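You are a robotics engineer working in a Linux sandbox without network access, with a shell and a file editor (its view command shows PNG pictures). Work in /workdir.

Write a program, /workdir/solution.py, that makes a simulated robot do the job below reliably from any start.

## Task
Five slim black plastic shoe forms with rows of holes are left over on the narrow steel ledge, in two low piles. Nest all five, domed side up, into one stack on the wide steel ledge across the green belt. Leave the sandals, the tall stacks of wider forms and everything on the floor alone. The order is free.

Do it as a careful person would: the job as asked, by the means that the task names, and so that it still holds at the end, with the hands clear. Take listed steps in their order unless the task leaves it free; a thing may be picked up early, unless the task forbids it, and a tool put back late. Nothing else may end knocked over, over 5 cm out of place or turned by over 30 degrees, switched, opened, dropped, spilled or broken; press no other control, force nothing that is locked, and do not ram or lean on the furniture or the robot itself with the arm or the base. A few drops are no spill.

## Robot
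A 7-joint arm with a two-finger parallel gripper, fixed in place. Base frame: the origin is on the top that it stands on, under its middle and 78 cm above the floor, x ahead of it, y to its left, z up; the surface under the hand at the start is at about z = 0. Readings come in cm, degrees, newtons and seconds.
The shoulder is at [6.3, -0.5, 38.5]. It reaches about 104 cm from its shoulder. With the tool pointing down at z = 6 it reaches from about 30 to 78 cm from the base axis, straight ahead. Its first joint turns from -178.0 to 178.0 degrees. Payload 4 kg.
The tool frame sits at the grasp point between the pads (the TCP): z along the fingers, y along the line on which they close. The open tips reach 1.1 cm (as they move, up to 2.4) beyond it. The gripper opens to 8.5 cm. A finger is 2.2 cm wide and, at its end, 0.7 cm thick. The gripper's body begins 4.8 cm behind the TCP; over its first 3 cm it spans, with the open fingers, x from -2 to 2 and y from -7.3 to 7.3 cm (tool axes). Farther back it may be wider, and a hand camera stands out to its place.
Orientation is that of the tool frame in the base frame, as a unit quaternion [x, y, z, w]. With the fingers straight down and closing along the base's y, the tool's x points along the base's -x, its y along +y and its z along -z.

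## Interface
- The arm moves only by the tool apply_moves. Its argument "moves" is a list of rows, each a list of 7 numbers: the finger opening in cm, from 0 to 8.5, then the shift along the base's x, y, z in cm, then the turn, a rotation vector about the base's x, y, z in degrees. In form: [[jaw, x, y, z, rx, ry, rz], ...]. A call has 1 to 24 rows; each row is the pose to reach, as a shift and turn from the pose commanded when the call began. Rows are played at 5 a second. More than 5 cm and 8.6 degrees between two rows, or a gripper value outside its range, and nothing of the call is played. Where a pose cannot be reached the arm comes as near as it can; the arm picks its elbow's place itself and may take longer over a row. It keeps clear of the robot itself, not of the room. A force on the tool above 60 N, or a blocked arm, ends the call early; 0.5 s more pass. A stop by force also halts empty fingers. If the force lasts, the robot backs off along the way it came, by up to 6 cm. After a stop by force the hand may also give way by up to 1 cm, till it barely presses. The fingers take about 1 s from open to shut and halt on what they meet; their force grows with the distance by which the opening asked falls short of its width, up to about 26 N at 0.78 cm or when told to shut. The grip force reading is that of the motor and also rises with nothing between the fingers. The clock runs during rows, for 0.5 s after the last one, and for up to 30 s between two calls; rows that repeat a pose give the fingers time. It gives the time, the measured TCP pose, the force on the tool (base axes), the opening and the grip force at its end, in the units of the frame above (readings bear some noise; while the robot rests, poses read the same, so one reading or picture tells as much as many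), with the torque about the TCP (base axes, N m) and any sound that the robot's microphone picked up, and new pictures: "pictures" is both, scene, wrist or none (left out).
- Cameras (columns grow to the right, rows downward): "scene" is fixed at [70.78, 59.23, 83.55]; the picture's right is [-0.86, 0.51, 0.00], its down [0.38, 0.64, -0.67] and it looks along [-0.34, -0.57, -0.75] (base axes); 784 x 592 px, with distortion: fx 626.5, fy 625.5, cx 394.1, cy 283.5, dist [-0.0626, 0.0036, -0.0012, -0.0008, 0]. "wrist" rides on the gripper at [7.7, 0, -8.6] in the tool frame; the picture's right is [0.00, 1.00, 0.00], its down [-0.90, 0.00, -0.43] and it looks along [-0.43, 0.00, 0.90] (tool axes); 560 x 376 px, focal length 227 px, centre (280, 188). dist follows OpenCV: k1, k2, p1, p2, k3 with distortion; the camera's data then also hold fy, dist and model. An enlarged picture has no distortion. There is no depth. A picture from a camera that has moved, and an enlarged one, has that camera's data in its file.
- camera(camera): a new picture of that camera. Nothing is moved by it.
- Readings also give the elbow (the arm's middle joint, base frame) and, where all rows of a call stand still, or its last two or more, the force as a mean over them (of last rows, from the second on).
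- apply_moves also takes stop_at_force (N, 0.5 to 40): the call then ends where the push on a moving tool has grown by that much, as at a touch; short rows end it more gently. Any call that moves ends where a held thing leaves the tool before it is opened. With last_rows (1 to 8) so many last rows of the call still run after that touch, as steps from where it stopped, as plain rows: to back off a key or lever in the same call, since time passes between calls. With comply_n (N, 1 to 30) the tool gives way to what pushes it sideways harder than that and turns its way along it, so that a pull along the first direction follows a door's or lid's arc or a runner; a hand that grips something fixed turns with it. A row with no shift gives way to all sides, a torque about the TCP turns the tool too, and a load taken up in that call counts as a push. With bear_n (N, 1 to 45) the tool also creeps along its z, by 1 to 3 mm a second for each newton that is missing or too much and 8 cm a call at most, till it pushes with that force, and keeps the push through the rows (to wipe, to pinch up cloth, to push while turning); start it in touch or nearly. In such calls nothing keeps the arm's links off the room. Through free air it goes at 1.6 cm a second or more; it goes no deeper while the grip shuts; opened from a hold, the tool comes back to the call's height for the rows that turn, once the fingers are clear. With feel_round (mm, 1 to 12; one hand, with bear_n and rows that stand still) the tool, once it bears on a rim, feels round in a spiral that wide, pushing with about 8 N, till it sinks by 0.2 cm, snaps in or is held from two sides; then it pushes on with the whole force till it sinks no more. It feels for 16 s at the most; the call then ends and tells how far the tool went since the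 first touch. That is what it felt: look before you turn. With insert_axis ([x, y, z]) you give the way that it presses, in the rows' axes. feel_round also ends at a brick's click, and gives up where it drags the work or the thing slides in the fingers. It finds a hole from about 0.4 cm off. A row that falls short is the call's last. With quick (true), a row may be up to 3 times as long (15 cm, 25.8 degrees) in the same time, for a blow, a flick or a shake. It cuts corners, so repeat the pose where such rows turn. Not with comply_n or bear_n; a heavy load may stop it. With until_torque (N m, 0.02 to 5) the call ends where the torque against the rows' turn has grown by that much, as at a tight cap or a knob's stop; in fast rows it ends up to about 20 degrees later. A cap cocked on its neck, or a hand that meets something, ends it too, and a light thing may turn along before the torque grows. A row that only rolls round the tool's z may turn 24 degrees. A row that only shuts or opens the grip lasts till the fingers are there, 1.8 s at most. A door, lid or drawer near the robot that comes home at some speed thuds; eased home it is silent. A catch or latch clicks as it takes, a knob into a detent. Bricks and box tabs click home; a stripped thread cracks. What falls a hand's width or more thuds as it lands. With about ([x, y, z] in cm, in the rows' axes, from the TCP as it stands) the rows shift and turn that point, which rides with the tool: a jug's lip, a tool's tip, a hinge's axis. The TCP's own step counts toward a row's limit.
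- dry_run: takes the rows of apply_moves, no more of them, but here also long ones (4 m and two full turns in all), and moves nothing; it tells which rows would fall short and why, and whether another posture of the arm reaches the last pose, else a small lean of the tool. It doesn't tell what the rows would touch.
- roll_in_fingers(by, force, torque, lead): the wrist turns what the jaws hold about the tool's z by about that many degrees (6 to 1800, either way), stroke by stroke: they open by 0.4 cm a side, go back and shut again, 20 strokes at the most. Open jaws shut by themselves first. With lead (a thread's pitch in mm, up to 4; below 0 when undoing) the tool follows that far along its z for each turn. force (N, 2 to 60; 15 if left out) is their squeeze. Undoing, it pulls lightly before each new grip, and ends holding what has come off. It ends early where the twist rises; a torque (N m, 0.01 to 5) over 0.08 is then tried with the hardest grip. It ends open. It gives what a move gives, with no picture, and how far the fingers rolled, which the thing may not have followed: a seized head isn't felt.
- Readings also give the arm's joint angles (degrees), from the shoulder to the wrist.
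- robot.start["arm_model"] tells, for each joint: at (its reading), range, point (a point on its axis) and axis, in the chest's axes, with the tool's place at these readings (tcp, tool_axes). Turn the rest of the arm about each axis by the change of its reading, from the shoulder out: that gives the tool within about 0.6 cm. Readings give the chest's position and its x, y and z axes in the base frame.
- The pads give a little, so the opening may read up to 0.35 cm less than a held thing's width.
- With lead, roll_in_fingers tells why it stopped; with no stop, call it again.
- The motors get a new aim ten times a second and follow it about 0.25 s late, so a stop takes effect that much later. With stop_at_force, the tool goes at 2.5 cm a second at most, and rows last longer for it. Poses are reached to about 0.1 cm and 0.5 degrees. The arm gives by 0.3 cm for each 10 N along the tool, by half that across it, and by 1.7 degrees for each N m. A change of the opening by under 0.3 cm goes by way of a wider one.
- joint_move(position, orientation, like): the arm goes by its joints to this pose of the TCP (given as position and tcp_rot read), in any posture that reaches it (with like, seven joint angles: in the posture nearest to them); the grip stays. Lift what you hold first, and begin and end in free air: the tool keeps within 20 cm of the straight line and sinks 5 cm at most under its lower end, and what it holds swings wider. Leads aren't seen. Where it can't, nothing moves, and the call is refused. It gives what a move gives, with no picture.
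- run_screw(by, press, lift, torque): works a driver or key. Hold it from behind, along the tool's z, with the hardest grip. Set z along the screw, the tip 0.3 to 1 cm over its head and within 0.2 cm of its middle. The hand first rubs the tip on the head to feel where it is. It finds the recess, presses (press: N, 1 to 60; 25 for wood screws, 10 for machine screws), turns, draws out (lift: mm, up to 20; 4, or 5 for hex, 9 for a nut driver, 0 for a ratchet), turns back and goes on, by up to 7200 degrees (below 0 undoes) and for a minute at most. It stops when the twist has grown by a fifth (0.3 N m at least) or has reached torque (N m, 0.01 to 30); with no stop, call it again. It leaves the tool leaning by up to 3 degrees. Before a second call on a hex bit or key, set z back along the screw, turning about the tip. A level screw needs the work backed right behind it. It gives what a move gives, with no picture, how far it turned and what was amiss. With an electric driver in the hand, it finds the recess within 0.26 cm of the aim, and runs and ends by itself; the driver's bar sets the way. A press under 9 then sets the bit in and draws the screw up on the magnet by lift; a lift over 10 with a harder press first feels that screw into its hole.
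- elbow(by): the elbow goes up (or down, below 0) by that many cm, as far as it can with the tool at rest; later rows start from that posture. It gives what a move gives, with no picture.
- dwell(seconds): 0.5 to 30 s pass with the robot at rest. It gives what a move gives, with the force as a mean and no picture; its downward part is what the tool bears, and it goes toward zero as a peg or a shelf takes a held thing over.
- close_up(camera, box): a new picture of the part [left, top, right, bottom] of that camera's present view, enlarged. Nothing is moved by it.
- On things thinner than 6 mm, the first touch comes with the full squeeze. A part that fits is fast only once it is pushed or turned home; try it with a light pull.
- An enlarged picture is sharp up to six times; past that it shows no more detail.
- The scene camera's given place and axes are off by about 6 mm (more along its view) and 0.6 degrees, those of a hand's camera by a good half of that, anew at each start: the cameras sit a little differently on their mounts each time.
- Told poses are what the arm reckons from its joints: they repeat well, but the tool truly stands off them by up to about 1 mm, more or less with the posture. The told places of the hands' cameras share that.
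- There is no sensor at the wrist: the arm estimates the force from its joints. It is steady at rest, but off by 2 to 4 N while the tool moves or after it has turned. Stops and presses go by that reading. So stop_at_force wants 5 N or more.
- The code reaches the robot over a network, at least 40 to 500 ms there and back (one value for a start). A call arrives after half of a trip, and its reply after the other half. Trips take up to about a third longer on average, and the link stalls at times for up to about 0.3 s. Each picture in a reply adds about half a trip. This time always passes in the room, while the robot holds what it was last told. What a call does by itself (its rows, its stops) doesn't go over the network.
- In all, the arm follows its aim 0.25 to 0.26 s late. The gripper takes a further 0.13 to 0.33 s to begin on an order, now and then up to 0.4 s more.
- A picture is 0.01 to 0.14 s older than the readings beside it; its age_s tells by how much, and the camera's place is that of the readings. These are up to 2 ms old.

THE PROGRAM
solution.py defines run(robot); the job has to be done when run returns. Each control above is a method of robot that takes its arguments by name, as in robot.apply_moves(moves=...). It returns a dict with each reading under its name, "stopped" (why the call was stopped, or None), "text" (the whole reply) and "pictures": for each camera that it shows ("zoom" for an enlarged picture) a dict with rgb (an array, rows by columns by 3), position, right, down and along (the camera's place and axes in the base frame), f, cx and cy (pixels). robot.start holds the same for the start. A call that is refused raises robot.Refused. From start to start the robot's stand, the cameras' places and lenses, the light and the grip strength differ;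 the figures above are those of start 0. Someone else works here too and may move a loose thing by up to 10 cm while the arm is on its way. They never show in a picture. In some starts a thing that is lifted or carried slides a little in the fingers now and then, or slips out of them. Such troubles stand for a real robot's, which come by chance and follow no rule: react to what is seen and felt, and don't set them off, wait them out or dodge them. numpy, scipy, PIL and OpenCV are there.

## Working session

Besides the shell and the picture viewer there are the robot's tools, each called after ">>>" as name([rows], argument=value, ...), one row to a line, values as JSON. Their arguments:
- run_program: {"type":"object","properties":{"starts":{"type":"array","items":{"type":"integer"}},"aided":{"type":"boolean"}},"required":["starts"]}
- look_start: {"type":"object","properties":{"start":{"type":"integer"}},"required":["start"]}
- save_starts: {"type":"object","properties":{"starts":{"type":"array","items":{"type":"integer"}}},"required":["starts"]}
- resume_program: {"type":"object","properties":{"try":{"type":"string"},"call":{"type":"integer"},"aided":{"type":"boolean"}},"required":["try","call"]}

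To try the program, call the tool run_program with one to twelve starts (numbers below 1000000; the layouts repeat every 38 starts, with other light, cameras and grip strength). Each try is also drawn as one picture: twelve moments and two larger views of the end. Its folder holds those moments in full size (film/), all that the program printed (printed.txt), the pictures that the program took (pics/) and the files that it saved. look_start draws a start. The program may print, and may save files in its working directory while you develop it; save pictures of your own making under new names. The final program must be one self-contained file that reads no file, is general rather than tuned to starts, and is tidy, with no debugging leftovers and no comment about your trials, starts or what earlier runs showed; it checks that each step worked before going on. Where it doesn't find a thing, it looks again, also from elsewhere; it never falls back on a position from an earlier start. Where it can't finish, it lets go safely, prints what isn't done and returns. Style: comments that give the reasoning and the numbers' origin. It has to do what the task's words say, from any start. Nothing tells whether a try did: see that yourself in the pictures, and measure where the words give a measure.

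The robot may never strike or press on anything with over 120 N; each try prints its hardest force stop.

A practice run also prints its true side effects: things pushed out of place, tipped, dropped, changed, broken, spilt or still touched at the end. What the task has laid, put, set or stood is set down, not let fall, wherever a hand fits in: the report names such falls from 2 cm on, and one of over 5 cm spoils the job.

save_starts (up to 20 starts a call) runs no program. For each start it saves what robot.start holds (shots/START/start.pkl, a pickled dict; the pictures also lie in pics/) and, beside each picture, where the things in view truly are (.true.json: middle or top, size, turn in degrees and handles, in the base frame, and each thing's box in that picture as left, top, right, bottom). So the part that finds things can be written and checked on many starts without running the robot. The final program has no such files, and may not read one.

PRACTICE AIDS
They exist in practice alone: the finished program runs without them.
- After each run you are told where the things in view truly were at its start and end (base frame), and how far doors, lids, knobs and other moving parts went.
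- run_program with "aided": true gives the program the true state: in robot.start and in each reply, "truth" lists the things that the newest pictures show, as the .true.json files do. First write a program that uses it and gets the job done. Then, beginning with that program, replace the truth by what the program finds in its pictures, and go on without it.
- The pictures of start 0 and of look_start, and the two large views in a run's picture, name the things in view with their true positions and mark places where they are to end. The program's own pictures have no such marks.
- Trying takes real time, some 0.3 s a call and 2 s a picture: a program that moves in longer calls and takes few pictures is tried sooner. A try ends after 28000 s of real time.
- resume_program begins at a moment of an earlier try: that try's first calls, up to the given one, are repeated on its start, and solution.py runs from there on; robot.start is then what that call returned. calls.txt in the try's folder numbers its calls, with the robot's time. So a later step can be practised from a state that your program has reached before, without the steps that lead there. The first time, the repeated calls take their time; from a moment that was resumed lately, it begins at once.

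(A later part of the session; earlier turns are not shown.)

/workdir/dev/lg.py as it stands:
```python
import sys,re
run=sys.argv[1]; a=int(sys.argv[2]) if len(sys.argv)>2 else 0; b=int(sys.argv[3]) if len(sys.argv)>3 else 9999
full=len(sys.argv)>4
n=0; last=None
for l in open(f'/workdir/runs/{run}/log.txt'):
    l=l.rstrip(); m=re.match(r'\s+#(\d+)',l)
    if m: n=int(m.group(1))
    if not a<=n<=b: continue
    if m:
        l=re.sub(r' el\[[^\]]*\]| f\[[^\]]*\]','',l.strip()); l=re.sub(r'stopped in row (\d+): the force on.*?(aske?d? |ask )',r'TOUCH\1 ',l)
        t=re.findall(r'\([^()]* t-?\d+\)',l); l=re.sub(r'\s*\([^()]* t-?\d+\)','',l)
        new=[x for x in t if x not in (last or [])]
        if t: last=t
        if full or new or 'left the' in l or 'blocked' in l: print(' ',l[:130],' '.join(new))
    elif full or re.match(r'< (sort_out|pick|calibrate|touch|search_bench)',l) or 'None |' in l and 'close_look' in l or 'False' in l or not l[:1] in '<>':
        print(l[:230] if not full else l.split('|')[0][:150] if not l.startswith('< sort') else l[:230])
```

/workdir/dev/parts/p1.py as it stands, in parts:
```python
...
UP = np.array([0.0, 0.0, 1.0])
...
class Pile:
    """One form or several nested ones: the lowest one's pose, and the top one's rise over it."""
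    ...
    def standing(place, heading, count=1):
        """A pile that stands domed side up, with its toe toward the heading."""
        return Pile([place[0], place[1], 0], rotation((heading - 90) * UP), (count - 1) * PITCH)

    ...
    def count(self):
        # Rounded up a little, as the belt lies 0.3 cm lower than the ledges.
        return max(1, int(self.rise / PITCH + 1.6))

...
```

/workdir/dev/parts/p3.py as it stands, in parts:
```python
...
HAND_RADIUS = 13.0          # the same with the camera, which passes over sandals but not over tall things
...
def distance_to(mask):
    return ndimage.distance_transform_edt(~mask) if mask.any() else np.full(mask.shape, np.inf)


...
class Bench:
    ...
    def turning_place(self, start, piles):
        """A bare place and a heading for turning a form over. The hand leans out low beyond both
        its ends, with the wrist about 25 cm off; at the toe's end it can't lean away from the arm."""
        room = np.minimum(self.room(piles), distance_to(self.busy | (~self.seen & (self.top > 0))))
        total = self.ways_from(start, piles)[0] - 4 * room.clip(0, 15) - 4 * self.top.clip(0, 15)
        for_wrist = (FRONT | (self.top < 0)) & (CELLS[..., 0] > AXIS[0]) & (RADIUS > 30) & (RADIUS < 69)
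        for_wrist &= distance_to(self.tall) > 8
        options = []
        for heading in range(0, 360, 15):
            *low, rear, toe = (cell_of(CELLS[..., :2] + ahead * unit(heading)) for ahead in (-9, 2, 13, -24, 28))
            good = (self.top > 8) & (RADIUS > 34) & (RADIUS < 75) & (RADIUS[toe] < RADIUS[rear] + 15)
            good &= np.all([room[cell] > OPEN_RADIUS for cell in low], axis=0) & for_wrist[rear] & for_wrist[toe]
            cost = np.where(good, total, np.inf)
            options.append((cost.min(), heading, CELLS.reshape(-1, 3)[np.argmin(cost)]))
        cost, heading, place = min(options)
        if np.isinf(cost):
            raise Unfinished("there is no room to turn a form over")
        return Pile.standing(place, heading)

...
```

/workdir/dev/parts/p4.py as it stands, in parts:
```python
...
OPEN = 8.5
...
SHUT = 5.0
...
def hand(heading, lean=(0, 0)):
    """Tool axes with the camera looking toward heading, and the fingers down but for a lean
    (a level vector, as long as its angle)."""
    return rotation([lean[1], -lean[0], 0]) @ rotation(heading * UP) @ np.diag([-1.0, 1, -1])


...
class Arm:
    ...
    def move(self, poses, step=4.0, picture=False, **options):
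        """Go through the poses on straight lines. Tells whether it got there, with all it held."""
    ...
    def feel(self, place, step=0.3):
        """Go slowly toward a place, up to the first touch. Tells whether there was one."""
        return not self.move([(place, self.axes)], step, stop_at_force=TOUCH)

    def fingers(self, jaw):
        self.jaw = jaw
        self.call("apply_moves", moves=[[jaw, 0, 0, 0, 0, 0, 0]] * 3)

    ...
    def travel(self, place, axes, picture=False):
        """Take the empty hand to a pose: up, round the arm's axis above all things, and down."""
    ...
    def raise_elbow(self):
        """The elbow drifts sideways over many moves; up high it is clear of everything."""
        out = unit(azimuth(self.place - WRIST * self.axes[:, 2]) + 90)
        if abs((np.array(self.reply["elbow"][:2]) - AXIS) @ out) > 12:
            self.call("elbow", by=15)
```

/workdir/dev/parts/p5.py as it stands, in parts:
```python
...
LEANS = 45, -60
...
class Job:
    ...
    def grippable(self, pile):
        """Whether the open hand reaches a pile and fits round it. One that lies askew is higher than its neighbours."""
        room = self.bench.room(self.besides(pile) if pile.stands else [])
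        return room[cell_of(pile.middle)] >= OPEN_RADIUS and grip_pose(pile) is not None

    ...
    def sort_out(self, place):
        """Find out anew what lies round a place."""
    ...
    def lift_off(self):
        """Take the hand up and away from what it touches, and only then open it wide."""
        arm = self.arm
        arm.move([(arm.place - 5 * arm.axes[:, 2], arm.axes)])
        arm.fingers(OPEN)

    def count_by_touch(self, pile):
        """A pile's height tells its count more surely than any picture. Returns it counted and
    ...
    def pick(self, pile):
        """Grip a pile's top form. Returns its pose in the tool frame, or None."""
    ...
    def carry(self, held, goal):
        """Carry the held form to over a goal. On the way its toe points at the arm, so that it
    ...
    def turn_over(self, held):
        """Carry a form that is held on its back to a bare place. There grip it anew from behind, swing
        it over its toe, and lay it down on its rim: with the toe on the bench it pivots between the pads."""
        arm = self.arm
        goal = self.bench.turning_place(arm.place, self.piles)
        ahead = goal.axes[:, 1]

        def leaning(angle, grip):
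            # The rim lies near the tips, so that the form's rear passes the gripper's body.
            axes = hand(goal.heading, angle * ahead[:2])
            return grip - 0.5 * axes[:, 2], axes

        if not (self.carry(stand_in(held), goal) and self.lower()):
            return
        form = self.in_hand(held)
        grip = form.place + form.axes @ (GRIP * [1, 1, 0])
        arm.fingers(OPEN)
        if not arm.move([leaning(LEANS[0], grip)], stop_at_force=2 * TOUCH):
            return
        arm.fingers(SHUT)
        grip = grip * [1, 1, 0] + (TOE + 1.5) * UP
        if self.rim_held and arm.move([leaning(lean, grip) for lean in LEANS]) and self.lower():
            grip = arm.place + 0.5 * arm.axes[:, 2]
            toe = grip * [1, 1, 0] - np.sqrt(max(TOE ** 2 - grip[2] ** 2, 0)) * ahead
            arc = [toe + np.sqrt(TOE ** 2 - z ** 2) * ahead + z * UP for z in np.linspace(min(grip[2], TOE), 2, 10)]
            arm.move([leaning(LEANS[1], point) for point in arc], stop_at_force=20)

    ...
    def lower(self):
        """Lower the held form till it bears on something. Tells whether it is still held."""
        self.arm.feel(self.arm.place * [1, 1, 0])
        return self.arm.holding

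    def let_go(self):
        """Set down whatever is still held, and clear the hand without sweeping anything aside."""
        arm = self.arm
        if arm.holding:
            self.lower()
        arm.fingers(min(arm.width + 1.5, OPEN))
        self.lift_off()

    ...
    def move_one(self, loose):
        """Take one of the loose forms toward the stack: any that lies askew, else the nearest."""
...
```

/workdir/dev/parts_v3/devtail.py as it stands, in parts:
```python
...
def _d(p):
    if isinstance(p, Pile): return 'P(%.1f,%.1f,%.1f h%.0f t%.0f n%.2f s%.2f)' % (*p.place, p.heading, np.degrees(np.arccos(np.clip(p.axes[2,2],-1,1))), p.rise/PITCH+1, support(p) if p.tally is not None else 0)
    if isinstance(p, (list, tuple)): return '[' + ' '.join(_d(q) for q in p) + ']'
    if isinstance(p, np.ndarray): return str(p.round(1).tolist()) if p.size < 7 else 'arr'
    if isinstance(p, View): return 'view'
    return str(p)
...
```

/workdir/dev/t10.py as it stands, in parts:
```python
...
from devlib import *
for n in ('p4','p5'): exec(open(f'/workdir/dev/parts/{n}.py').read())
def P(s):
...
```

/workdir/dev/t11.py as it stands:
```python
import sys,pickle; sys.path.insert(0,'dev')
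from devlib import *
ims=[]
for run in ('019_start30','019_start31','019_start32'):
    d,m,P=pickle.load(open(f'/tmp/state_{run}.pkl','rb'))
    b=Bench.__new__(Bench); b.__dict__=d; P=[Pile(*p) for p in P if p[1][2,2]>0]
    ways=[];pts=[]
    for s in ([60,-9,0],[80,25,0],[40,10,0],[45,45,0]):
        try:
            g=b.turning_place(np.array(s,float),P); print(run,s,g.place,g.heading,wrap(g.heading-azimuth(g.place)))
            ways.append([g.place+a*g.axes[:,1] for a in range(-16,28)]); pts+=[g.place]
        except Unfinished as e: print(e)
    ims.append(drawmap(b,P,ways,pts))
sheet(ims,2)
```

```bash
cd /workdir; python3 dev/lg.py 020_start30 | cut -c1-230; python3 - <<'E'
import re
on=False
for l in open('/workdir/runs/020_start30/log.txt'):
    if l.startswith('> turn_over'): on=True
    if on: print(re.sub(r'stopped in row (\d+): the force on the tool changed.*',r'TOUCH\1',l.strip())[:150].split(' PIC')[0].split('|')[0])
    if l.startswith('< let_go'): on=False
E
```

```text
  #1 apply12 t648.0 p[38.12, 38.29, 48.03] w8.48 J7 3 PIC (43.7,46.9,2.3 y137 t0) (43.6,46.7,2.9 y137 t0) (43.6,46.7,3.5 y137 t0) (59.3,-7.5,1.3 y-65 t168) (43.6,46.8,4.1 y137 t0)
< calibrate None | [] mount [ 0.04  0.3  -0.33 -0.2   0.09 -0.1 ]
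< sort_out None | [P(43.7,46.7,0.0 h-133 t0 n4.00 s1.00)]
< sort_out None | [P(43.7,46.7,0.0 h-133 t0 n4.00 s1.00) P(58.9,-7.7,3.4 h-155 t167 n1.00 s0.89)]
< touch P(58.9,-7.7,3.4 h-155 t167 n-2.11 s0.00) | [P(43.7,46.7,0.0 h-133 t0 n4.00 s1.00) P(58.9,-7.7,3.4 h-155 t167 n1.00 s0.89)]
< touch P(58.9,-7.7,3.4 h-155 t167 n-1.21 s0.00) | [P(43.7,46.7,0.0 h-133 t0 n4.00 s1.00) P(58.9,-7.7,3.4 h-155 t167 n1.00 s0.89)]
  #28 apply2 t741.0 p[57.89, -19.31, 22.03] w8.48 J7 -45 PIC (59.6,-8.0,1.3 y-64 t167)
< sort_out None | [P(43.7,46.7,0.0 h-133 t0 n4.00 s1.00) P(59.1,-8.2,3.4 h-154 t167 n1.00 s0.93)]
< pick P(-1.8,0.0,0.5 h180 t13 n1.00 s0.00) | [P(43.7,46.7,0.0 h-133 t0 n4.00 s1.00)]
  #49 apply12 t807.8 p[64.53, -25.78, 21.98] w8.52 J7 -62 PIC (68.0,-13.4,2.3 y-20 t0)
< sort_out None | [P(43.7,46.7,0.0 h-133 t0 n4.00 s1.00) P(68.0,-13.4,0.0 h70 t0 n1.00 s1.00)]
< touch P(68.0,-13.4,0.0 h70 t0 n1.17 s0.00) | [P(43.7,46.7,0.0 h-133 t0 n4.00 s1.00) P(68.0,-13.4,0.0 h70 t0 n1.00 s0.97)]
< pick P(-1.8,0.0,1.6 h180 t180 n1.00 s0.00) | [P(43.7,46.7,0.0 h-133 t0 n4.00 s1.00)]
< nest False | [P(43.7,46.7,0.0 h-133 t0 n4.00 s1.00)]
  #74 apply19 t877.2 p[43.06, 29.82, 22.02] w8.48 J7 -48 PIC (33.2,35.3,2.3 y140 t0)
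< sort_out None | [P(33.2,35.2,0.0 h-130 t0 n1.00 s1.00) P(43.7,46.7,0.0 h-132 t0 n4.00 s0.99)]
< touch P(33.2,35.2,0.0 h-130 t0 n1.10 s0.00) | [P(43.7,46.7,0.0 h-132 t0 n4.00 s0.99) P(33.2,35.2,0.0 h-130 t0 n1.00 s1.00)]
  #85 apply2 t905.8 p[33.23, 35.22, 10.77] w8.52 J7 1 PIC (33.3,35.3,2.3 y140 t0)
< pick P(-1.8,-0.0,1.6 h180 t180 n1.00 s0.00) | [P(43.7,46.7,0.0 h-132 t0 n4.00 s0.99)]
  #92 apply6 t919.0 p[38.14, 40.64, 6.01] w7.32 J7 -0 PIC (37.0,39.4,6.8 y137 t0)
  #98 apply3 t928.4 p[43.68, 46.71, 13.24] w8.52 J7 -1 PIC (43.9,47.1,2.3 y137 t0) (43.7,46.9,2.9 y137 t0) (43.7,46.9,3.5 y137 t0) (43.8,46.9,4.7 y137 t0) (43.8,46.9,4.1 y137 t0)
< touch P(43.9,46.9,0.0 h-133 t0 n4.94 s0.00) | [P(43.9,46.9,0.0 h-133 t0 n5.00 s0.97)]
> turn_over [P(-1.8,0.0,0.5 h180 t13 n1.00 s0.00)]
> carry [P(-1.7,0.0,3.9 h180 t178 n1.00 s0.00) P(68.0,-12.0,0.0 h-105 t0 n1.00 s0.00)]
#36 apply17 t775.7 p[68.41, -10.26, 6.3] w7.40 f[-0.5, 2.2, -1.6] J7 87 el[44.0, -4.0, 56.0]
< carry True 
#37 apply21 t778.5 p[68.49, -10.26, 3.88] w7.40 f[0.0, -0.4, 1.0] J7 86 el[45.0, -5.0, 54.0] TOUCH11
#38 apply3 t780.2 p[68.49, -10.26, 3.87] w8.52 f[-0.1, -0.7, 0.8] J7 86 el[45.0, -5.0, 54.0]
#39 apply6 t782.1 p[68.57, -9.95, 4.15] w8.52 f[0.2, -0.9, -0.8] J7 62 el[46.0, 12.0, 41.0]
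#40 apply3 t784.0 p[68.56, -9.94, 4.15] w7.44 f[0.3, -0.7, -0.3] J7 62 el[46.0, 12.0, 41.0]
#41 apply16 t787.8 p[68.39, -10.83, 9.58] w7.44 f[0.5, -0.3, 1.1] J7 123 el[37.0, -28.0, 43.0]
#42 apply22 t790.4 p[68.4, -10.76, 7.45] w7.44 f[0.0, -0.4, -0.8] J7 124 el[37.0, -28.0, 41.0] TOUCH10
#43 apply10 t794.1 p[67.14, -15.14, 2.26] w7.44 f[-0.5, -0.1, 1.0] J7 124 el[36.0, -29.0, 34.0]
< turn_over None 
> let_go []
#44 apply8 t795.7 p[67.16, -15.19, 1.8] w7.44 f[0.1, 0.0, 2.1] J7 124 el[36.0, -28.0, 33.0] TOUCH5
#45 apply3 t797.4 p[67.14, -15.09, 1.7] w8.52 f[-0.2, 0.2, 0.2] J7 124 el[37.0, -28.0, 34.0]
#46 apply2 t798.5 p[66.08, -19.26, 4.24] w8.52 f[-0.2, -1.0, 0.1] J7 122 el[36.0, -29.0, 33.0]
#47 apply3 t799.8 p[66.08, -19.27, 4.24] w8.52 f[-0.1, -1.4, 0.1] J7 122 el[36.0, -29.0, 33.0]
< let_go None 
```

View /workdir/runs/020_start30/film.png

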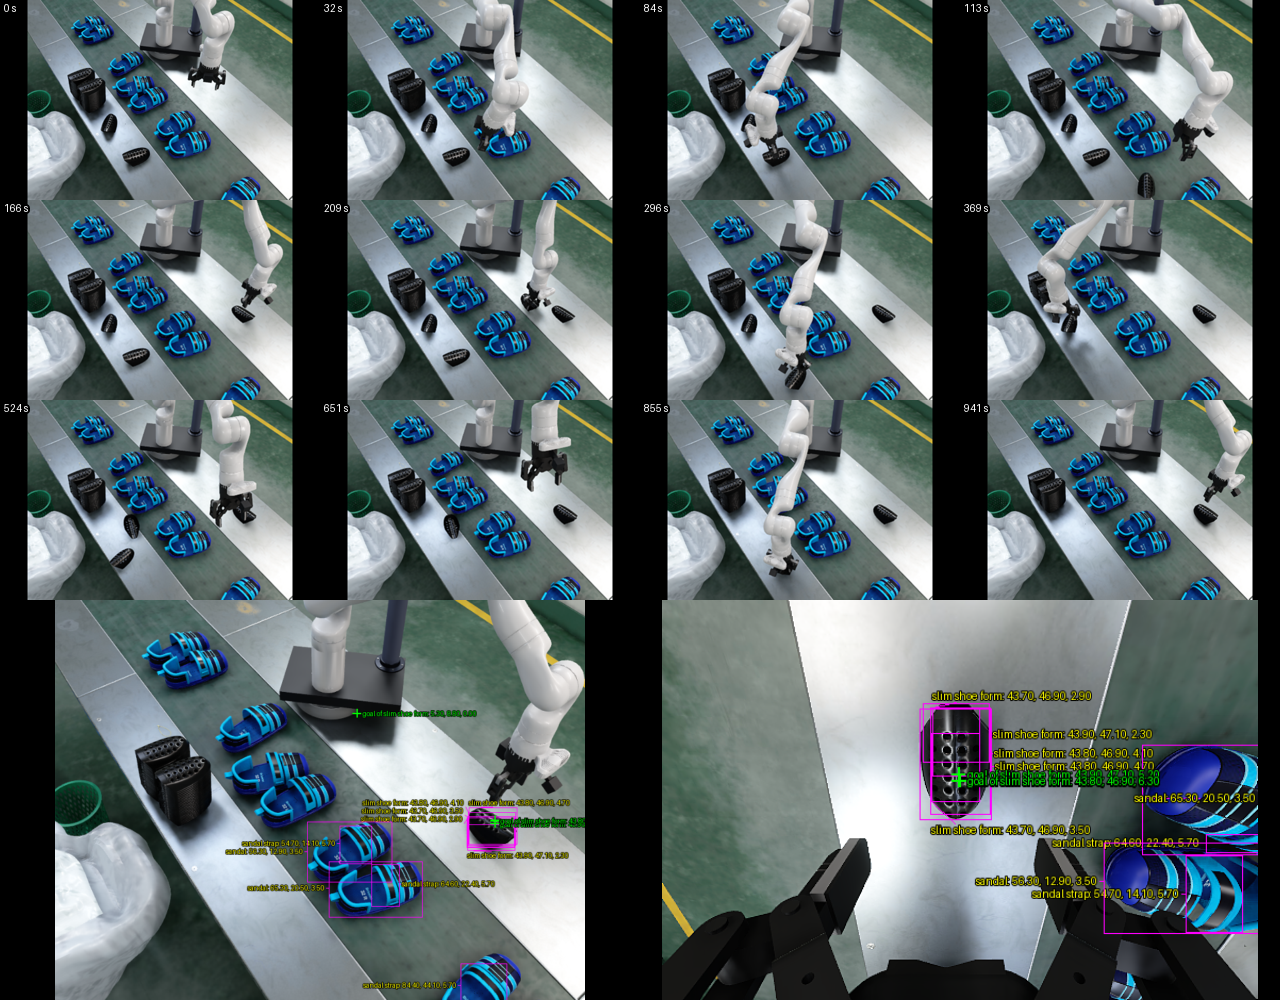

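```bash
cd /workdir; python3 dev/lg.py 020_start30 62 73 f | cut -c1-150; python3 - <<'E'
def sub(f,a,b,n=1):
    p='/workdir/dev/parts/'+f; t=open(p).read(); assert t.count(a)==n,(f,a,t.count(a)); open(p,'w').write(t.replace(a,b))
sub('p3.py','for_wrist &= distance_to(self.tall) > 8','for_wrist &= distance_to(self.tall) > HAND_RADIUS')
sub('p5.py','''        if self.rim_held and arm.move([leaning(lean, grip) for lean in LEANS]) and self.lower():
            grip''','''        if not (self.rim_held and arm.move([leaning(lean, grip) for lean in LEANS])):
            return
        arm.raise_elbow()
        if self.lower():
            grip''')
E
cat > dev/parts/x3.py <<'E'

def _invert(self):
    """dev: lay a form on its back by the reverse of turn_over"""
    arm = self.arm
    pile = min([p for p in self.piles if p is not self.stack], key=lambda p: (not self.grippable(p), -p.count))
    pile = self.count_by_touch(pile); held = self.pick(pile)
    g = self.bench.turning_place(arm.place, self.piles); ahead = g.axes[:, 1]
    goal = Pile.standing(g.place, g.heading + 180)
    if not (self.carry(held, goal) and self.lower()):
        self.let_go(); self.sort_out(arm.place); return
    grip = arm.place * [1, 1, 0] + 0.3 * UP
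    def leaning(angle, grip):
        axes = hand(g.heading, angle * ahead[:2]); return grip - 1.0 * axes[:, 2], axes
    arm.fingers(OPEN); self.lift_off(); arm.travel(grip + 22 * UP, hand(g.heading)); arm.move([leaning(0, grip + 8 * UP), leaning(-62, grip + 8 * UP + 3 * ahead)])
    arm.move([leaning(-62, grip + 1.5 * UP + 3 * ahead)]); arm.feel(leaning(-62, grip + .8 * UP)[0]); arm.fingers(SHUT)
    print('w', arm.width)
    arm.move([leaning(-62, grip + 9.5 * UP), leaning(50, grip + 9.5 * UP)]); self.lower()
    p = arm.place; self.let_go(); self.sort_out(p); print([_d(p) for p in self.piles])
_work = Job.work
def _survey2(self, f=Job.survey):
    f(self); self.move_one(list(self.piles)); _invert(self)
Job.survey = _survey2
E
dev/build.sh dev x3.py; python3 dev/t11.py
```

```text
  #62 apply19 t845.6 p[67.42, -15.24, 1.42] w8.52 J7 -80 
  #63 apply10 t847.4 p[67.45, -15.23, 1.1] w8.52 J7 -80 stopped in row 6: the force on the tool changed by as much as was aske 
  #64 apply1 t848.2 p[67.46, -15.23, 1.44] w8.52 J7 -80 
  #65 apply3 t850.1 p[67.51, -15.13, 1.57] w7.32 J7 -80 
< pick P(-1.8,0.0,1.6 h180 t180 n1.00 s0.00) 
< fetch P(-1.8,0.0,1.6 h180 t180 n1.00 s0.00) 
> deliver [P(-1.8,0.0,1.6 h180 t180 n1.00 s0.00) P(33.2,35.3,0.0 h-133 t0 n1.00 s0.00) P(43.7,46.7,0.0 h-133 t0 n4.00 s1.00)]
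> carry [P(-1.8,0.0,1.6 h180 t180 n1.00 s0.00) P(33.2,35.3,0.0 h-133 t0 n1.00 s0.00)]
  #66 apply22 t855.3 p[79.3, 2.34, 4.33] w6.00 J7 -12 
  #67 apply22 t860.3 p[71.72, 38.37, 5.17] w6.00 J7 1 
  #68 apply22 t866.1 p[34.86, 34.75, 4.1] w6.00 J7 -1 
  #69 apply1 t866.9 p[34.43, 36.57, 4.08] w6.00 J7 -1 
< carry True 
> nest [P(-1.8,0.0,1.6 h180 t180 n1.00 s0.00) P(43.7,46.7,0.0 h-133 t0 n4.00 s1.00)]
< nest False 
> let_go []
  #70 apply14 t868.4 p[34.44, 36.64, 3.6] w6.00 J7 -1 stopped in row 4: the force on the tool changed by as much as was aske 
  #71 apply3 t870.1 p[34.45, 36.64, 3.59] w7.48 J7 -1 
  #72 apply2 t871.1 p[34.47, 36.52, 8.57] w7.48 J7 -1 
  #73 apply3 t872.7 p[34.43, 36.54, 8.54] w8.48 J7 -2 
< let_go None 
> sort_out [[34.4, 36.5, 8.5]]
1299 /workdir/solution.py
019_start30 [60, -9, 0] [35. 27.  0.] 120.00000000000001 77.04540848888723
019_start30 [80, 25, 0] [35. 27.  0.] 120.00000000000001 77.04540848888723
019_start30 [40, 10, 0] [33. 23.  0.] 135.0 94.57392125990089
019_start30 [45, 45, 0] [35. 27.  0.] 120.00000000000001 77.04540848888723
019_start31 [60, -9, 0] [ 50. -16.   0.] 105.00000000000001 124.98310652190003
019_start31 [80, 25, 0] [45.  2.  0.] 120.00000000000001 117.06432655357884
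019_start31 [40, 10, 0] [40. 10.  0.] 120.00000000000001 103.61045966596521
019_start31 [45, 45, 0] [31. 24.  0.] 120.00000000000001 76.16913932790743
019_start32 [60, -9, 0] [36. 25.  0.] 135.0 95.19442890773485
019_start32 [80, 25, 0] [36. 26.  0.] 135.0 94.08561677997488
019_start32 [40, 10, 0] [33. 24.  0.] 149.99999999999997 108.36646066342973
019_start32 [45, 45, 0] [36. 26.  0.] 135.0 94.08561677997488
```

>>> run_program(starts=[40,41,42], aided=true)

```text
start 40: the program ran to its end; ended at 509 s after 211 calls; force stops 0; side effects: none; picture: runs/021_start40/film.png
truly, at the start (base frame, cm): slim shoe form middle [77.6, 1.8, 3.6], turned 33.0 degrees; wide steel ledge top [8.8, 12.4, 0.0], turned 45.0 degrees; slim shoe form middle [77.6, 1.9, 2.9], turned 33.0 degrees; slim shoe form middle [77.6, 1.9, 2.3], turned 33.0 degrees; slim shoe form middle [63.6, -14.9, 3.0], turned 92.0 degrees; slim shoe form middle [63.6, -14.9, 2.3], turned 92.0 degrees; sandal strap middle [45.5, 2.1, 5.7], turned to -0.0 degrees (shut 0.0, open 125.0); sandal strap middle [58.3, 17.7, 5.7], turned to -0.0 degrees (shut 0.0, open 125.0); sandal middle [47.1, 0.9, 3.5], turned 43.0 degrees; sandal middle [59.8, 16.4, 3.5], turned 43.0 degrees; sandal strap middle [38.9, -6.1, 5.7], turned to -0.0 degrees (shut 0.0, open 125.0); sandal strap middle [68.2, 25.9, 5.7], turned to -0.0 degrees (shut 0.0, open 125.0); sandal middle [39.5, -7.9, 3.5], turned 26.0 degrees; sandal middle [68.9, 24.1, 3.5], turned 28.0 degrees; wide shoe form middle [50.6, -25.2, 14.0], turned 46.0 degrees
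truly, at the end (base frame, cm): slim shoe form middle [44.9, 46.9, 2.3], turned 140.0 degrees; wide steel ledge top [8.8, 12.4, 0.0], turned 45.0 degrees; slim shoe form middle [44.9, 46.9, 3.5], turned 140.0 degrees; slim shoe form middle [44.8, 46.9, 4.1], turned 140.0 degrees; slim shoe form middle [44.9, 46.9, 2.9], turned 140.0 degrees; slim shoe form middle [44.8, 46.8, 4.7], turned 140.0 degrees; sandal strap middle [68.2, 25.9, 5.7], turned to -0.0 degrees (shut 0.0, open 125.0); sandal strap middle [58.3, 17.7, 5.7], turned to -0.0 degrees (shut 0.0, open 125.0); sandal middle [68.9, 24.1, 3.5], turned 28.0 degrees; sandal middle [59.8, 16.4, 3.5], turned 43.0 degrees
truly, parts that move: sandal strap turns from 0 (shut) to 125 (open) degrees: -0 at the start, -0 to -0 on the way, -0 at the end; sandal strap turns from 0 (shut) to 125 (open) degrees: -0 at the start, -0 to -0 on the way, -0 at the end; sandal strap turns from 0 (shut) to 125 (open) degrees: -0 at the start, -0 to -0 on the way, -0 at the end; sandal strap turns from 0 (shut) to 125 (open) degrees: -0 at the start, -0 to -0 on the way, -0 at the end; sandal strap turns from 0 (shut) to 125 (open) degrees: -0 at the start, -0 to -0 on the way, -0 at the end; sandal strap turns from 0 (shut) to 125 (open) degrees: -0 at the start, -0 to -0 on the way, -0 at the end; sandal strap turns from 0 (shut) to 125 (open) degrees: -0 at the start, -0 to -0 on the way, -0 at the end; sandal strap turns from 0 (shut) to 125 (open) degrees: -0 at the start, -0 to -0 on the way, -0 at the end
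w 7.23
['P(77.7,1.9,0.0 h123 t0 n2.00 s0.00)', 'P(44.1,46.1,0.0 h-130 t0 n1.00 s1.00)', 'P(63.7,-14.7,0.0 h-178 t0 n1.00 s0.00)', 'P(37.2,24.9,3.3 h136 t168 n1.00 s0.99)']
Done: five forms are nested on the wide ledge.
calls 211 {'sort_out': 4, 'pick': 7, 'let_go': 3} lost 0

start 41: the program ran to its end; ended at 1412 s after 346 calls; force stops 0; side effects: form e top tipped; picture: runs/021_start41/film.png
truly, at the start (base frame, cm): slim shoe form middle [74.1, -1.7, 3.6], turned 33.0 degrees; wide steel ledge top [5.3, 8.8, 0.0], turned 45.0 degrees; slim shoe form middle [74.1, -1.7, 2.9], turned 33.0 degrees; slim shoe form middle [74.0, -1.7, 2.3], turned 33.0 degrees; slim shoe form middle [60.1, -18.5, 3.0], turned 92.0 degrees; slim shoe form middle [60.0, -18.5, 2.3], turned 92.0 degrees; wide shoe form middle [47.1, -28.8, 14.0], turned 46.0 degrees; wide shoe form middle [47.1, -28.8, 13.4], turned 46.0 degrees; wide shoe form middle [47.2, -28.9, 12.8], turned 46.0 degrees; wide shoe form middle [47.2, -28.9, 12.2], turned 46.0 degrees; wide shoe form middle [40.8, -36.4, 13.4], turned 45.0 degrees; wide shoe form middle [47.3, -29.0, 11.6], turned 46.0 degrees; wide shoe form middle [40.8, -36.5, 12.8], turned 45.0 degrees; wide shoe form middle [47.4, -29.1, 11.0], turned 46.0 degrees; wide shoe form middle [40.9, -36.5, 12.2], turned 45.0 degrees; wide shoe form middle [47.4, -29.1, 10.5], turned 46.0 degrees
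truly, at the end (base frame, cm): slim shoe form middle [79.4, 4.7, 4.1], turned 42.0 degrees; wide steel ledge top [5.3, 8.8, 0.0], turned 45.0 degrees; slim shoe form middle [77.0, 0.4, 2.9], turned 58.0 degrees; slim shoe form middle [77.3, 0.3, 2.3], turned 58.0 degrees; slim shoe form middle [43.3, 46.4, 2.3], turned 140.0 degrees; slim shoe form middle [43.4, 46.4, 2.9], turned 140.0 degrees; sandal strap middle [64.6, 22.4, 5.7], turned to -0.0 degrees (shut 0.0, open 125.0); sandal strap middle [54.7, 14.1, 5.7], turned to -0.0 degrees (shut 0.0, open 125.0); sandal middle [65.3, 20.5, 3.5], turned 28.0 degrees; sandal middle [56.3, 12.9, 3.5], turned 43.0 degrees
truly, parts that move: sandal strap turns from 0 (shut) to 125 (open) degrees: -0 at the start, -0 to -0 on the way, -0 at the end; sandal strap turns from 0 (shut) to 125 (open) degrees: -0 at the start, -0 to -0 on the way, -0 at the end; sandal strap turns from 0 (shut) to 125 (open) degrees: -0 at the start, -0 to -0 on the way, -0 at the end; sandal strap turns from 0 (shut) to 125 (open) degrees: -0 at the start, -0 to -0 on the way, -0 at the end; sandal strap turns from 0 (shut) to 125 (open) degrees: -0 at the start, -0 to -0 on the way, -0 at the end; sandal strap turns from 0 (shut) to 125 (open) degrees: -0 at the start, -0 to -0 on the way, -0 at the end; emergency stop slides from 0 (shut) to 8 (open) mm: 0 at the start, 0 to 0 on the way, 0 at the end; sandal strap turns from 0 (shut) to 125 (open) degrees: -0 at the start, -0 to -0 on the way, -0 at the end
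w 7.24
['P(76.9,0.3,0.0 h149 t0 n2.00 s0.00)', 'P(60.1,-18.5,0.0 h-178 t0 n1.00 s0.00)', 'P(53.5,42.3,3.4 h133 t167 n1.00 s1.00)']
Left a form where it lies: a form lies where the hand can't grip it
Not done: 2 of 5 forms are nested on the wide ledge, and 0 can't be found
calls 346 {'sort_out': 24, 'pick': 5, 'let_go': 5, 'account_for_all': 4, 'slide': 3} lost 1

start 42: the program ran to its end; ended at 1001 s after 245 calls; force stops 0; side effects: form d top tipped; picture: runs/021_start42/film.png
truly, at the start (base frame, cm): slim shoe form middle [42.6, 40.6, 3.6], turned -147.0 degrees; slim shoe form middle [42.6, 40.6, 2.9], turned -147.0 degrees; slim shoe form middle [42.6, 40.5, 2.3], turned -147.0 degrees; slim shoe form middle [56.6, 57.4, 3.0], turned -88.0 degrees; slim shoe form middle [56.6, 57.4, 2.3], turned -88.0 degrees; sandal strap middle [52.1, 16.5, 5.7], turned to -0.0 degrees (shut 0.0, open 125.0); sandal middle [51.3, 18.4, 3.5], turned -152.0 degrees; sandal strap middle [61.9, 24.8, 5.7], turned to -0.0 degrees (shut 0.0, open 125.0); sandal middle [60.4, 26.0, 3.5], turned -137.0 degrees; sandal strap middle [32.3, -5.2, 5.7], turned to -0.0 degrees (shut 0.0, open 125.0)
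truly, at the end (base frame, cm): slim shoe form middle [65.3, -9.9, 2.9], turned 82.0 degrees; slim shoe form middle [65.8, -10.0, 2.3], turned 82.0 degrees; slim shoe form middle [65.0, -9.9, 3.4], turned 82.0 degrees; slim shoe form middle [40.3, -6.4, 1.3], turned -120.0 degrees; slim shoe form middle [50.8, -7.7, 2.7], turned 88.0 degrees; sandal strap middle [52.1, 16.5, 5.7], turned to -0.0 degrees (shut 0.0, open 125.0); sandal middle [51.3, 18.4, 3.5], turned -152.0 degrees; sandal strap middle [61.9, 24.8, 5.7], turned to -0.0 degrees (shut 0.0, open 125.0); sandal strap middle [31.1, -8.0, 5.7], turned to -0.0 degrees (shut 0.0, open 125.0); sandal middle [60.4, 26.0, 3.5], turned -137.0 degrees; sandal middle [29.7, -6.7, 3.5], turned -144.0 degrees; sandal strap middle [22.9, -13.8, 5.7], turned to -0.0 degrees (shut 0.0, open 125.0); sandal middle [21.8, -12.2, 3.5], turned -139.0 degrees
truly, parts that move: sandal strap turns from 0 (shut) to 125 (open) degrees: -0 at the start, -0 to -0 on the way, -0 at the end; sandal strap turns from 0 (shut) to 125 (open) degrees: -0 at the start, -0 to -0 on the way, -0 at the end; sandal strap turns from 0 (shut) to 125 (open) degrees: -0 at the start, -0 to -0 on the way, -0 at the end; sandal strap turns from 0 (shut) to 125 (open) degrees: -0 at the start, -0 to -0 on the way, -0 at the end; emergency stop slides from 0 (shut) to 8 (open) mm: 0 at the start, 0 to 0 on the way, 0 at the end; direction switch turns from 0 (shut) to 90 (open) degrees: 0 at the start, 0 to 0 on the way, 0 at the end; speed dial turns from 0 (shut) to 100 (open) degrees: 50 at the start, 50 to 50 on the way, 50 at the end; stop button slides from 0 (shut) to 5 (open) mm: -0 at the start, -0 to -0 on the way, -0 at the end
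w 7.2
['P(50.5,42.3,0.0 h-56 t0 n3.00 s0.93)', 'P(50.6,42.2,0.9 h-57 t9 n1.00 s0.88)', 'P(56.7,57.4,0.0 h2 t0 n1.00 s0.00)']
Not done: 4 of 5 forms are nested on the wide ledge, and 1 can't be found
calls 245 {'sort_out': 20, 'slide': 1, 'pick': 5, 'let_go': 3, 'account_for_all': 1} lost 0
```

```bash
cd /workdir; python3 dev/lg.py 021_start41 | cut -c1-215 | grep -v "^< touch" | head -48
```

```text
  #1 apply22 t5.1 p[38.18, -38.34, 48.05] w8.52 J7 -0 PIC (74.1,-1.7,3.6 y33 t0) (74.1,-1.7,2.9 y33 t0) (74.0,-1.7,2.3 y33 t0) (60.1,-18.5,3.0 y92 t0) (60.0,-18.5,2.3 y92 t0)
< calibrate None | [] mount [ 0.01  0.02 -0.16 -0.    0.02 -0.03]
< sort_out None | [P(60.1,-18.6,0.0 h-177 t0 n2.00 s0.99)]
< sort_out None | [P(60.1,-18.6,0.0 h-177 t0 n2.00 s0.99) P(74.1,-1.8,0.0 h123 t0 n3.00 s1.00)]
  #22 apply2 t88.1 p[74.09, -1.71, 12.02] w8.52 J7 -55 PIC (74.2,-1.7,3.5 y33 t0) (74.2,-1.7,2.9 y33 t0) (74.1,-1.7,2.3 y33 t0)
< pick P(-1.8,0.0,1.3 h180 t180 n1.00 s0.00) | [P(60.1,-18.6,0.0 h-177 t0 n2.00 s0.99) P(74.2,-1.8,0.0 h124 t0 n2.00 s0.00)]
  #26 apply22 t98.6 p[81.6, 3.52, 8.53] w5.04 J7 -35 stopped in row 8: the held thing left the tool; the commanded pose is 
< carry False | [P(60.1,-18.6,0.0 h-177 t0 n2.00 s0.99) P(74.2,-1.8,0.0 h124 t0 n2.00 s0.00)]
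  #30 apply14 t107.3 p[78.91, -7.79, 22.01] w8.52 J7 -73 PIC (79.2,4.7,4.1 y43 t40) (76.6,0.5,2.9 y58 t0) (76.8,0.4,2.3 y58 t0)
< sort_out None | [P(60.1,-18.6,0.0 h-177 t0 n2.00 s0.99) P(76.9,0.3,0.0 h149 t0 n2.00 s0.00)]
  #39 apply2 t152.2 p[60.08, -18.51, 11.44] w8.52 J7 18 PIC (60.2,-18.5,2.9 y92 t0) (60.1,-18.5,2.3 y92 t0)
< pick P(-1.8,-0.0,1.3 h180 t180 n1.00 s0.00) | [P(76.9,0.3,0.0 h149 t0 n2.00 s0.00) P(60.1,-18.5,0.0 h-178 t0 n1.00 s0.00)]
  #62 apply12 t218.3 p[58.18, 37.07, 22.05] w8.52 J7 -68 PIC (53.7,42.1,1.3 y-137 t167)
< sort_out None | [P(76.9,0.3,0.0 h149 t0 n2.00 s0.00) P(60.1,-18.5,0.0 h-178 t0 n1.00 s0.00) P(53.5,42.3,3.4 h133 t167 n1.00 s1.00)]
< pick P(-1.8,-0.0,0.5 h-180 t13 n1.00 s0.00) | [P(76.9,0.3,0.0 h149 t0 n2.00 s0.00) P(60.1,-18.5,0.0 h-178 t0 n1.00 s0.00)]
  #83 apply18 t296.2 p[56.82, 39.06, 21.96] w8.52 J7 -65 PIC (50.5,44.4,2.3 y-136 t0)
< sort_out None | [P(76.9,0.3,0.0 h149 t0 n2.00 s0.00) P(60.1,-18.5,0.0 h-178 t0 n1.00 s0.00) P(50.7,44.3,0.0 h-45 t0 n1.00 s0.99)]
< close_look None | [P(76.9,0.3,0.0 h149 t0 n2.00 s0.00) P(60.1,-18.5,0.0 h-178 t0 n1.00 s0.00) P(50.7,44.3,0.0 h-45 t0 n1.00 s0.99)]
< sort_out None | [P(60.1,-18.5,0.0 h-178 t0 n1.00 s0.00) P(50.7,44.3,0.0 h-45 t0 n1.00 s0.99) P(76.9,0.3,0.0 h147 t0 n2.00 s0.00)]
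  #105 apply2 t408.8 p[50.56, 44.26, 10.86] w8.52 J7 76 PIC (50.5,44.3,2.3 y-136 t0)
< sort_out None | [P(76.9,0.3,0.0 h147 t0 n2.00 s0.00) P(60.1,-18.6,0.0 h-178 t0 n1.00 s0.97) P(50.5,44.2,0.0 h-45 t0 n1.00 s1.00)]
< sort_out None | [P(76.9,0.3,0.0 h147 t0 n2.00 s0.00) P(60.1,-18.6,0.0 h-178 t0 n1.00 s0.97) P(50.6,44.2,0.0 h-45 t0 n1.00 s0.99)]
< sort_out None | [P(76.9,0.3,0.0 h147 t0 n2.00 s0.00) P(60.1,-18.6,0.0 h-178 t0 n1.00 s0.97) P(50.6,44.2,0.0 h-45 t0 n1.00 s0.99)]
< sort_out None | [P(76.9,0.3,0.0 h147 t0 n2.00 s0.00) P(60.1,-18.6,0.0 h-178 t0 n1.00 s0.97) P(50.6,44.2,0.0 h-45 t0 n1.00 s0.99)]
< sort_out None | [P(76.9,0.3,0.0 h147 t0 n2.00 s0.00) P(60.1,-18.6,0.0 h-178 t0 n1.00 s0.97) P(50.6,44.2,0.0 h-45 t0 n1.00 s0.99)]
< sort_out None | [P(76.9,0.3,0.0 h147 t0 n2.00 s0.00) P(60.1,-18.6,0.0 h-178 t0 n1.00 s0.97) P(50.6,44.2,0.0 h-45 t0 n1.00 s0.99)]
< sort_out None | [P(76.9,0.3,0.0 h147 t0 n2.00 s0.00) P(60.1,-18.6,0.0 h-178 t0 n1.00 s0.97) P(50.6,44.2,0.0 h-45 t0 n1.00 s0.99)]
< pick P(-1.8,-0.0,1.5 h180 t180 n1.00 s0.00) | [P(76.9,0.3,0.0 h147 t0 n2.00 s0.00) P(60.1,-18.6,0.0 h-178 t0 n1.00 s0.97)]
  #161 apply3 t687.4 p[42.96, 46.02, 10.85] w8.52 J7 -1 PIC (43.0,46.1,2.3 y141 t0)
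  #167 apply2 t699.7 p[43.02, 46.03, 10.75] w8.48 J7 -2 PIC (43.1,46.2,2.3 y141 t0)
< close_look None | [P(76.9,0.3,0.0 h147 t0 n2.00 s0.00) P(60.1,-18.6,0.0 h-178 t0 n1.00 s0.97) P(43.1,46.1,0.0 h-129 t0 n1.00 s1.00)]
< sort_out None | [P(60.1,-18.6,0.0 h-178 t0 n1.00 s0.97) P(43.1,46.1,0.0 h-129 t0 n1.00 s1.00) P(76.8,0.4,0.0 h148 t0 n2.00 s0.96) P(78.2,3.5,2.3 h136 t40 n1.00 s0.95)]
  #187 apply11 t767.4 p[78.78, -2.81, 21.98] w8.52 J7 -70 PIC (79.3,4.7,4.1 y43 t40) (76.8,0.5,2.9 y58 t0) (77.0,0.4,2.3 y58 t0)
< sort_out None | [P(60.1,-18.6,0.0 h-178 t0 n1.00 s0.97) P(43.1,46.1,0.0 h-129 t0 n1.00 s1.00)]
  #204 apply2 t842.3 p[43.06, 46.05, 10.79] w8.48 J7 -3 PIC (43.1,46.2,2.3 y140 t0)
< sort_out None | [P(60.1,-18.5,0.0 h-178 t0 n1.00 s1.00) P(43.2,46.1,0.0 h-129 t0 n1.00 s1.00) P(76.9,0.3,0.0 h148 t0 n2.00 s0.95) P(78.3,3.4,2.3 h136 t40 n1.00 s0.96)]
  #226 apply11 t918.4 p[78.69, -2.95, 22.01] w8.52 J7 -69 PIC (79.3,4.7,4.1 y43 t39) (76.9,0.5,2.9 y58 t0) (77.1,0.3,2.3 y58 t0)
< sort_out None | [P(60.1,-18.5,0.0 h-178 t0 n1.00 s1.00) P(43.2,46.1,0.0 h-129 t0 n1.00 s1.00)]
  #235 apply2 t973.8 p[60.18, -18.56, 10.85] w8.52 J7 34 PIC (60.2,-18.5,2.3 y92 t0)
  #243 apply2 t993.2 p[43.2, 46.13, 10.82] w8.52 J7 4 PIC (43.2,46.2,2.3 y140 t0)
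< sort_out None | [P(60.1,-18.5,0.0 h-178 t0 n1.00 s1.00) P(43.2,46.1,0.0 h-129 t0 n1.00 s1.00) P(77.1,0.2,0.0 h149 t0 n2.00 s0.00)]
< sort_out None | [P(60.1,-18.5,0.0 h-178 t0 n1.00 s1.00) P(43.2,46.1,0.0 h-129 t0 n1.00 s1.00) P(77.1,0.2,0.0 h149 t0 n2.00 s0.00)]
< sort_out None | [P(60.1,-18.5,0.0 h-178 t0 n1.00 s1.00) P(43.2,46.1,0.0 h-129 t0 n1.00 s1.00) P(77.1,0.2,0.0 h149 t0 n2.00 s0.00)]
< sort_out None | [P(60.1,-18.5,0.0 h-178 t0 n1.00 s1.00) P(43.2,46.1,0.0 h-129 t0 n1.00 s1.00) P(77.1,0.3,0.0 h148 t0 n2.00 s0.00)]
< sort_out None | [P(60.1,-18.5,0.0 h-178 t0 n1.00 s1.00) P(43.2,46.1,0.0 h-129 t0 n1.00 s1.00) P(77.2,0.2,0.0 h149 t0 n2.00 s0.00) P(78.4,3.4,2.3 h137 t40 n1.00 s0.93)]
  #284 apply11 t1217.5 p[78.71, -2.82, 22.02] w8.48 J7 -68 PIC (79.4,4.7,4.1 y42 t39) (77.0,0.4,2.9 y58 t0) (77.3,0.3,2.3 y58 t0)
< sort_out None | [P(60.1,-18.5,0.0 h-178 t0 n1.00 s1.00) P(43.2,46.1,0.0 h-129 t0 n1.00 s1.00)]
< sort_out None | [P(60.2,-18.6,0.0 h-178 t0 n1.00 s0.97) P(43.2,46.1,0.0 h-129 t0 n1.00 s1.00) P(77.2,0.2,0.0 h149 t0 n2.00 s0.87) P(78.5,3.5,2.2 h136 t40 n1.00 s0.94)]
```

```bash
cd /workdir; python3 dev/lg.py 021_start42 | cut -c1-215 | grep -v "^< touch" | head -48
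```

```text
  #1 apply22 t5.0 p[38.13, 38.32, 47.98] w8.53 J7 3 PIC (42.6,40.6,3.6 y-147 t0) (42.6,40.6,2.9 y-147 t0) (42.6,40.5,2.3 y-147 t0) (56.6,57.4,3.0 y-88 t0) (56.6,57.4,2.3 y-88 t0)
< calibrate None | [] mount [ 0.29  0.   -0.55  0.07  0.11 -0.02]
< sort_out None | [P(42.7,40.5,0.0 h-57 t0 n3.00 s0.98)]
< sort_out None | [P(42.7,40.5,0.0 h-57 t0 n3.00 s0.98) P(56.7,57.3,0.0 h2 t0 n2.00 s1.00)]
  #23 apply2 t88.7 p[42.68, 40.52, 12.0] w8.53 J7 83 PIC (42.6,40.6,2.3 y-147 t0)
  #32 apply8 t111.0 p[54.28, 33.93, 21.89] w8.53 J7 -49 PIC (50.7,42.1,3.4 y-147 t1) (50.4,42.4,2.9 y-147 t0) (50.2,42.8,2.3 y-147 t0)
< sort_out None | [P(56.7,57.3,0.0 h2 t0 n2.00 s1.00) P(50.5,42.3,0.0 h-56 t0 n3.00 s0.93) P(50.6,42.2,0.9 h-57 t9 n1.00 s0.88)]
  #41 apply2 t138.0 p[56.0, 56.53, 11.3] w8.53 J7 132 PIC (56.6,57.5,2.9 y-88 t0) (56.7,57.5,2.3 y-88 t0)
< pick P(-1.6,-0.0,1.6 h180 t169 n1.00 s0.00) | [P(50.5,42.3,0.0 h-56 t0 n3.00 s0.93) P(50.6,42.2,0.9 h-57 t9 n1.00 s0.88) P(56.7,57.4,0.0 h2 t0 n1.00 s0.00)]
  #63 apply12 t195.8 p[38.28, 17.17, 21.97] w8.53 J7 -47 PIC (32.9,23.6,1.3 y-133 t167)
< sort_out None | [P(50.5,42.3,0.0 h-56 t0 n3.00 s0.93) P(50.6,42.2,0.9 h-57 t9 n1.00 s0.88) P(56.7,57.4,0.0 h2 t0 n1.00 s0.00)]
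< pick P(-2.0,0.0,1.0 h180 t171 n1.00 s0.00) | [P(50.5,42.3,0.0 h-56 t0 n3.00 s0.93) P(56.7,57.4,0.0 h2 t0 n1.00 s0.00)]
  #78 apply3 t245.9 p[65.05, -9.97, 10.86] w8.53 J7 6 PIC (64.6,-9.9,2.9 y81 t1) (65.1,-10.0,2.3 y81 t0) (50.2,42.7,2.3 y-147 t0) (35.3,2.2,2.2 y-132 t112)
  #84 apply2 t257.1 p[64.99, -10.01, 11.43] w8.53 J7 7 PIC (64.6,-9.9,2.9 y81 t0)
< sort_out None | [P(50.5,42.3,0.0 h-56 t0 n3.00 s0.93) P(56.7,57.4,0.0 h2 t0 n1.00 s0.00) P(65.0,-10.1,0.0 h172 t0 n2.00 s0.00)]
  #101 apply2 t307.6 p[56.09, 56.73, 10.76] w8.53 J7 125 PIC (56.7,57.6,2.3 y-88 t0)
< sort_out None | [P(50.2,42.7,0.0 h-57 t0 n1.00 s0.94) P(56.7,57.6,0.0 h2 t0 n1.00 s1.00) P(65.0,-10.0,0.0 h171 t0 n2.00 s0.90)]
< sort_out None | [P(50.2,42.7,0.0 h-57 t0 n1.00 s0.94) P(56.7,57.6,0.0 h2 t0 n1.00 s1.00) P(65.0,-10.1,0.0 h172 t0 n2.00 s0.00)]
< sort_out None | [P(50.2,42.7,0.0 h-57 t0 n1.00 s0.94) P(56.7,57.6,0.0 h2 t0 n1.00 s1.00) P(65.0,-10.1,0.0 h172 t0 n2.00 s0.00)]
< sort_out None | [P(50.2,42.7,0.0 h-57 t0 n1.00 s0.94) P(56.7,57.6,0.0 h2 t0 n1.00 s1.00) P(65.0,-10.1,0.0 h172 t0 n2.00 s0.00)]
< sort_out None | [P(50.2,42.7,0.0 h-57 t0 n1.00 s0.94) P(56.7,57.6,0.0 h2 t0 n1.00 s1.00) P(65.0,-10.1,0.0 h172 t0 n2.00 s0.00)]
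< sort_out None | [P(50.2,42.7,0.0 h-57 t0 n1.00 s0.94) P(56.7,57.6,0.0 h2 t0 n1.00 s1.00) P(65.0,-10.1,0.0 h172 t0 n2.00 s0.00)]
< sort_out None | [P(50.2,42.7,0.0 h-57 t0 n1.00 s0.94) P(56.7,57.6,0.0 h2 t0 n1.00 s1.00) P(65.0,-10.1,0.0 h172 t0 n2.00 s0.00)]
< sort_out None | [P(50.2,42.7,0.0 h-57 t0 n1.00 s0.94) P(56.7,57.6,0.0 h2 t0 n1.00 s1.00) P(65.0,-10.1,0.0 h172 t0 n2.00 s0.00)]
< sort_out None | [P(50.2,42.7,0.0 h-57 t0 n1.00 s0.94) P(56.7,57.6,0.0 h2 t0 n1.00 s1.00) P(65.0,-10.1,0.0 h172 t0 n2.00 s0.00)]
< sort_out None | [P(50.2,42.7,0.0 h-57 t0 n1.00 s0.94) P(56.7,57.6,0.0 h2 t0 n1.00 s1.00) P(65.0,-10.1,0.0 h172 t0 n2.00 s0.00)]
< sort_out None | [P(50.2,42.7,0.0 h-57 t0 n1.00 s0.94) P(56.7,57.6,0.0 h2 t0 n1.00 s1.00) P(65.0,-10.1,0.0 h172 t0 n2.00 s0.00)]
< sort_out None | [P(50.2,42.7,0.0 h-57 t0 n1.00 s0.94) P(56.7,57.6,0.0 h2 t0 n1.00 s1.00) P(65.0,-10.1,0.0 h172 t0 n2.00 s0.00)]
  #175 apply2 t766.8 p[50.21, 42.73, 10.8] w8.53 J7 78 PIC (50.2,42.8,2.3 y-147 t0)
< pick P(-1.9,-0.0,1.5 h180 t180 n1.00 s0.00) | [P(56.7,57.6,0.0 h2 t0 n1.00 s1.00) P(65.0,-10.1,0.0 h172 t0 n2.00 s0.00)]
  #183 apply5 t787.8 p[56.96, -8.82, 4.79] w7.33 J7 23 PIC (55.1,-8.5,5.6 y81 t0) (37.2,0.6,2.3 y-157 t115)
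  #189 apply3 t797.7 p[64.96, -10.05, 12.1] w8.53 J7 17 PIC (65.2,-10.0,2.9 y81 t0) (65.6,-10.0,2.3 y81 t0) (65.0,-10.0,3.4 y81 t0)
  #195 apply2 t808.5 p[65.45, -10.1, 12.1] w8.48 J7 16 PIC (65.2,-9.9,2.9 y81 t0) (65.0,-9.9,3.4 y81 t0)
< sort_out None | [P(56.7,57.6,0.0 h2 t0 n1.00 s1.00) P(65.5,-10.1,0.0 h172 t0 n3.00 s0.00)]
  #208 apply2 t877.4 p[56.05, 56.85, 10.78] w8.53 J7 130 PIC (56.7,57.7,2.3 y-88 t0)
< pick P(-1.3,-0.0,2.1 h180 t168 n1.00 s0.00) | [P(65.5,-10.1,0.0 h172 t0 n3.00 s0.00)]
  #217 apply5 t903.3 p[57.36, -9.01, 5.69] w7.07 J7 14 PIC (41.4,-8.8,1.0 y-167 t167) (55.7,-8.7,6.2 y82 t0)
  #223 apply3 t913.5 p[65.51, -10.09, 12.75] w8.53 J7 13 PIC (65.3,-9.9,2.9 y82 t0) (65.8,-10.0,2.3 y82 t0) (65.0,-9.9,3.4 y82 t0) (66.1,-10.1,5.0 y82 t9)
< close_look None | [P(65.5,-10.1,0.0 h172 t0 n4.00 s0.00)]
< sort_out None | [P(65.6,-10.1,0.0 h172 t0 n4.00 s0.86) P(65.7,-10.1,2.6 h173 t9 n1.00 s1.00)]
< pick P(-2.0,0.0,1.0 h-180 t171 n1.00 s0.00) | [P(65.6,-10.1,0.0 h172 t0 n4.00 s0.86)]
  #234 apply5 t956.5 p[57.45, -9.09, 5.72] w7.44 J7 27 PIC (40.1,-6.5,1.2 y-124 t154) (55.7,-8.8,6.8 y81 t3)
< lined_up False | [P(65.6,-10.1,0.0 h172 t0 n4.00 s0.86)]
< nest False | [P(65.6,-10.1,0.0 h172 t0 n4.00 s0.86)]
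  #240 apply21 t971.0 p[49.4, -18.86, 22.03] w8.53 J7 -38 PIC (40.3,-6.4,1.3 y-120 t143) (50.8,-7.7,2.7 y88 t9)
< sort_out None | [P(65.6,-10.1,0.0 h172 t0 n4.00 s0.86)]
```

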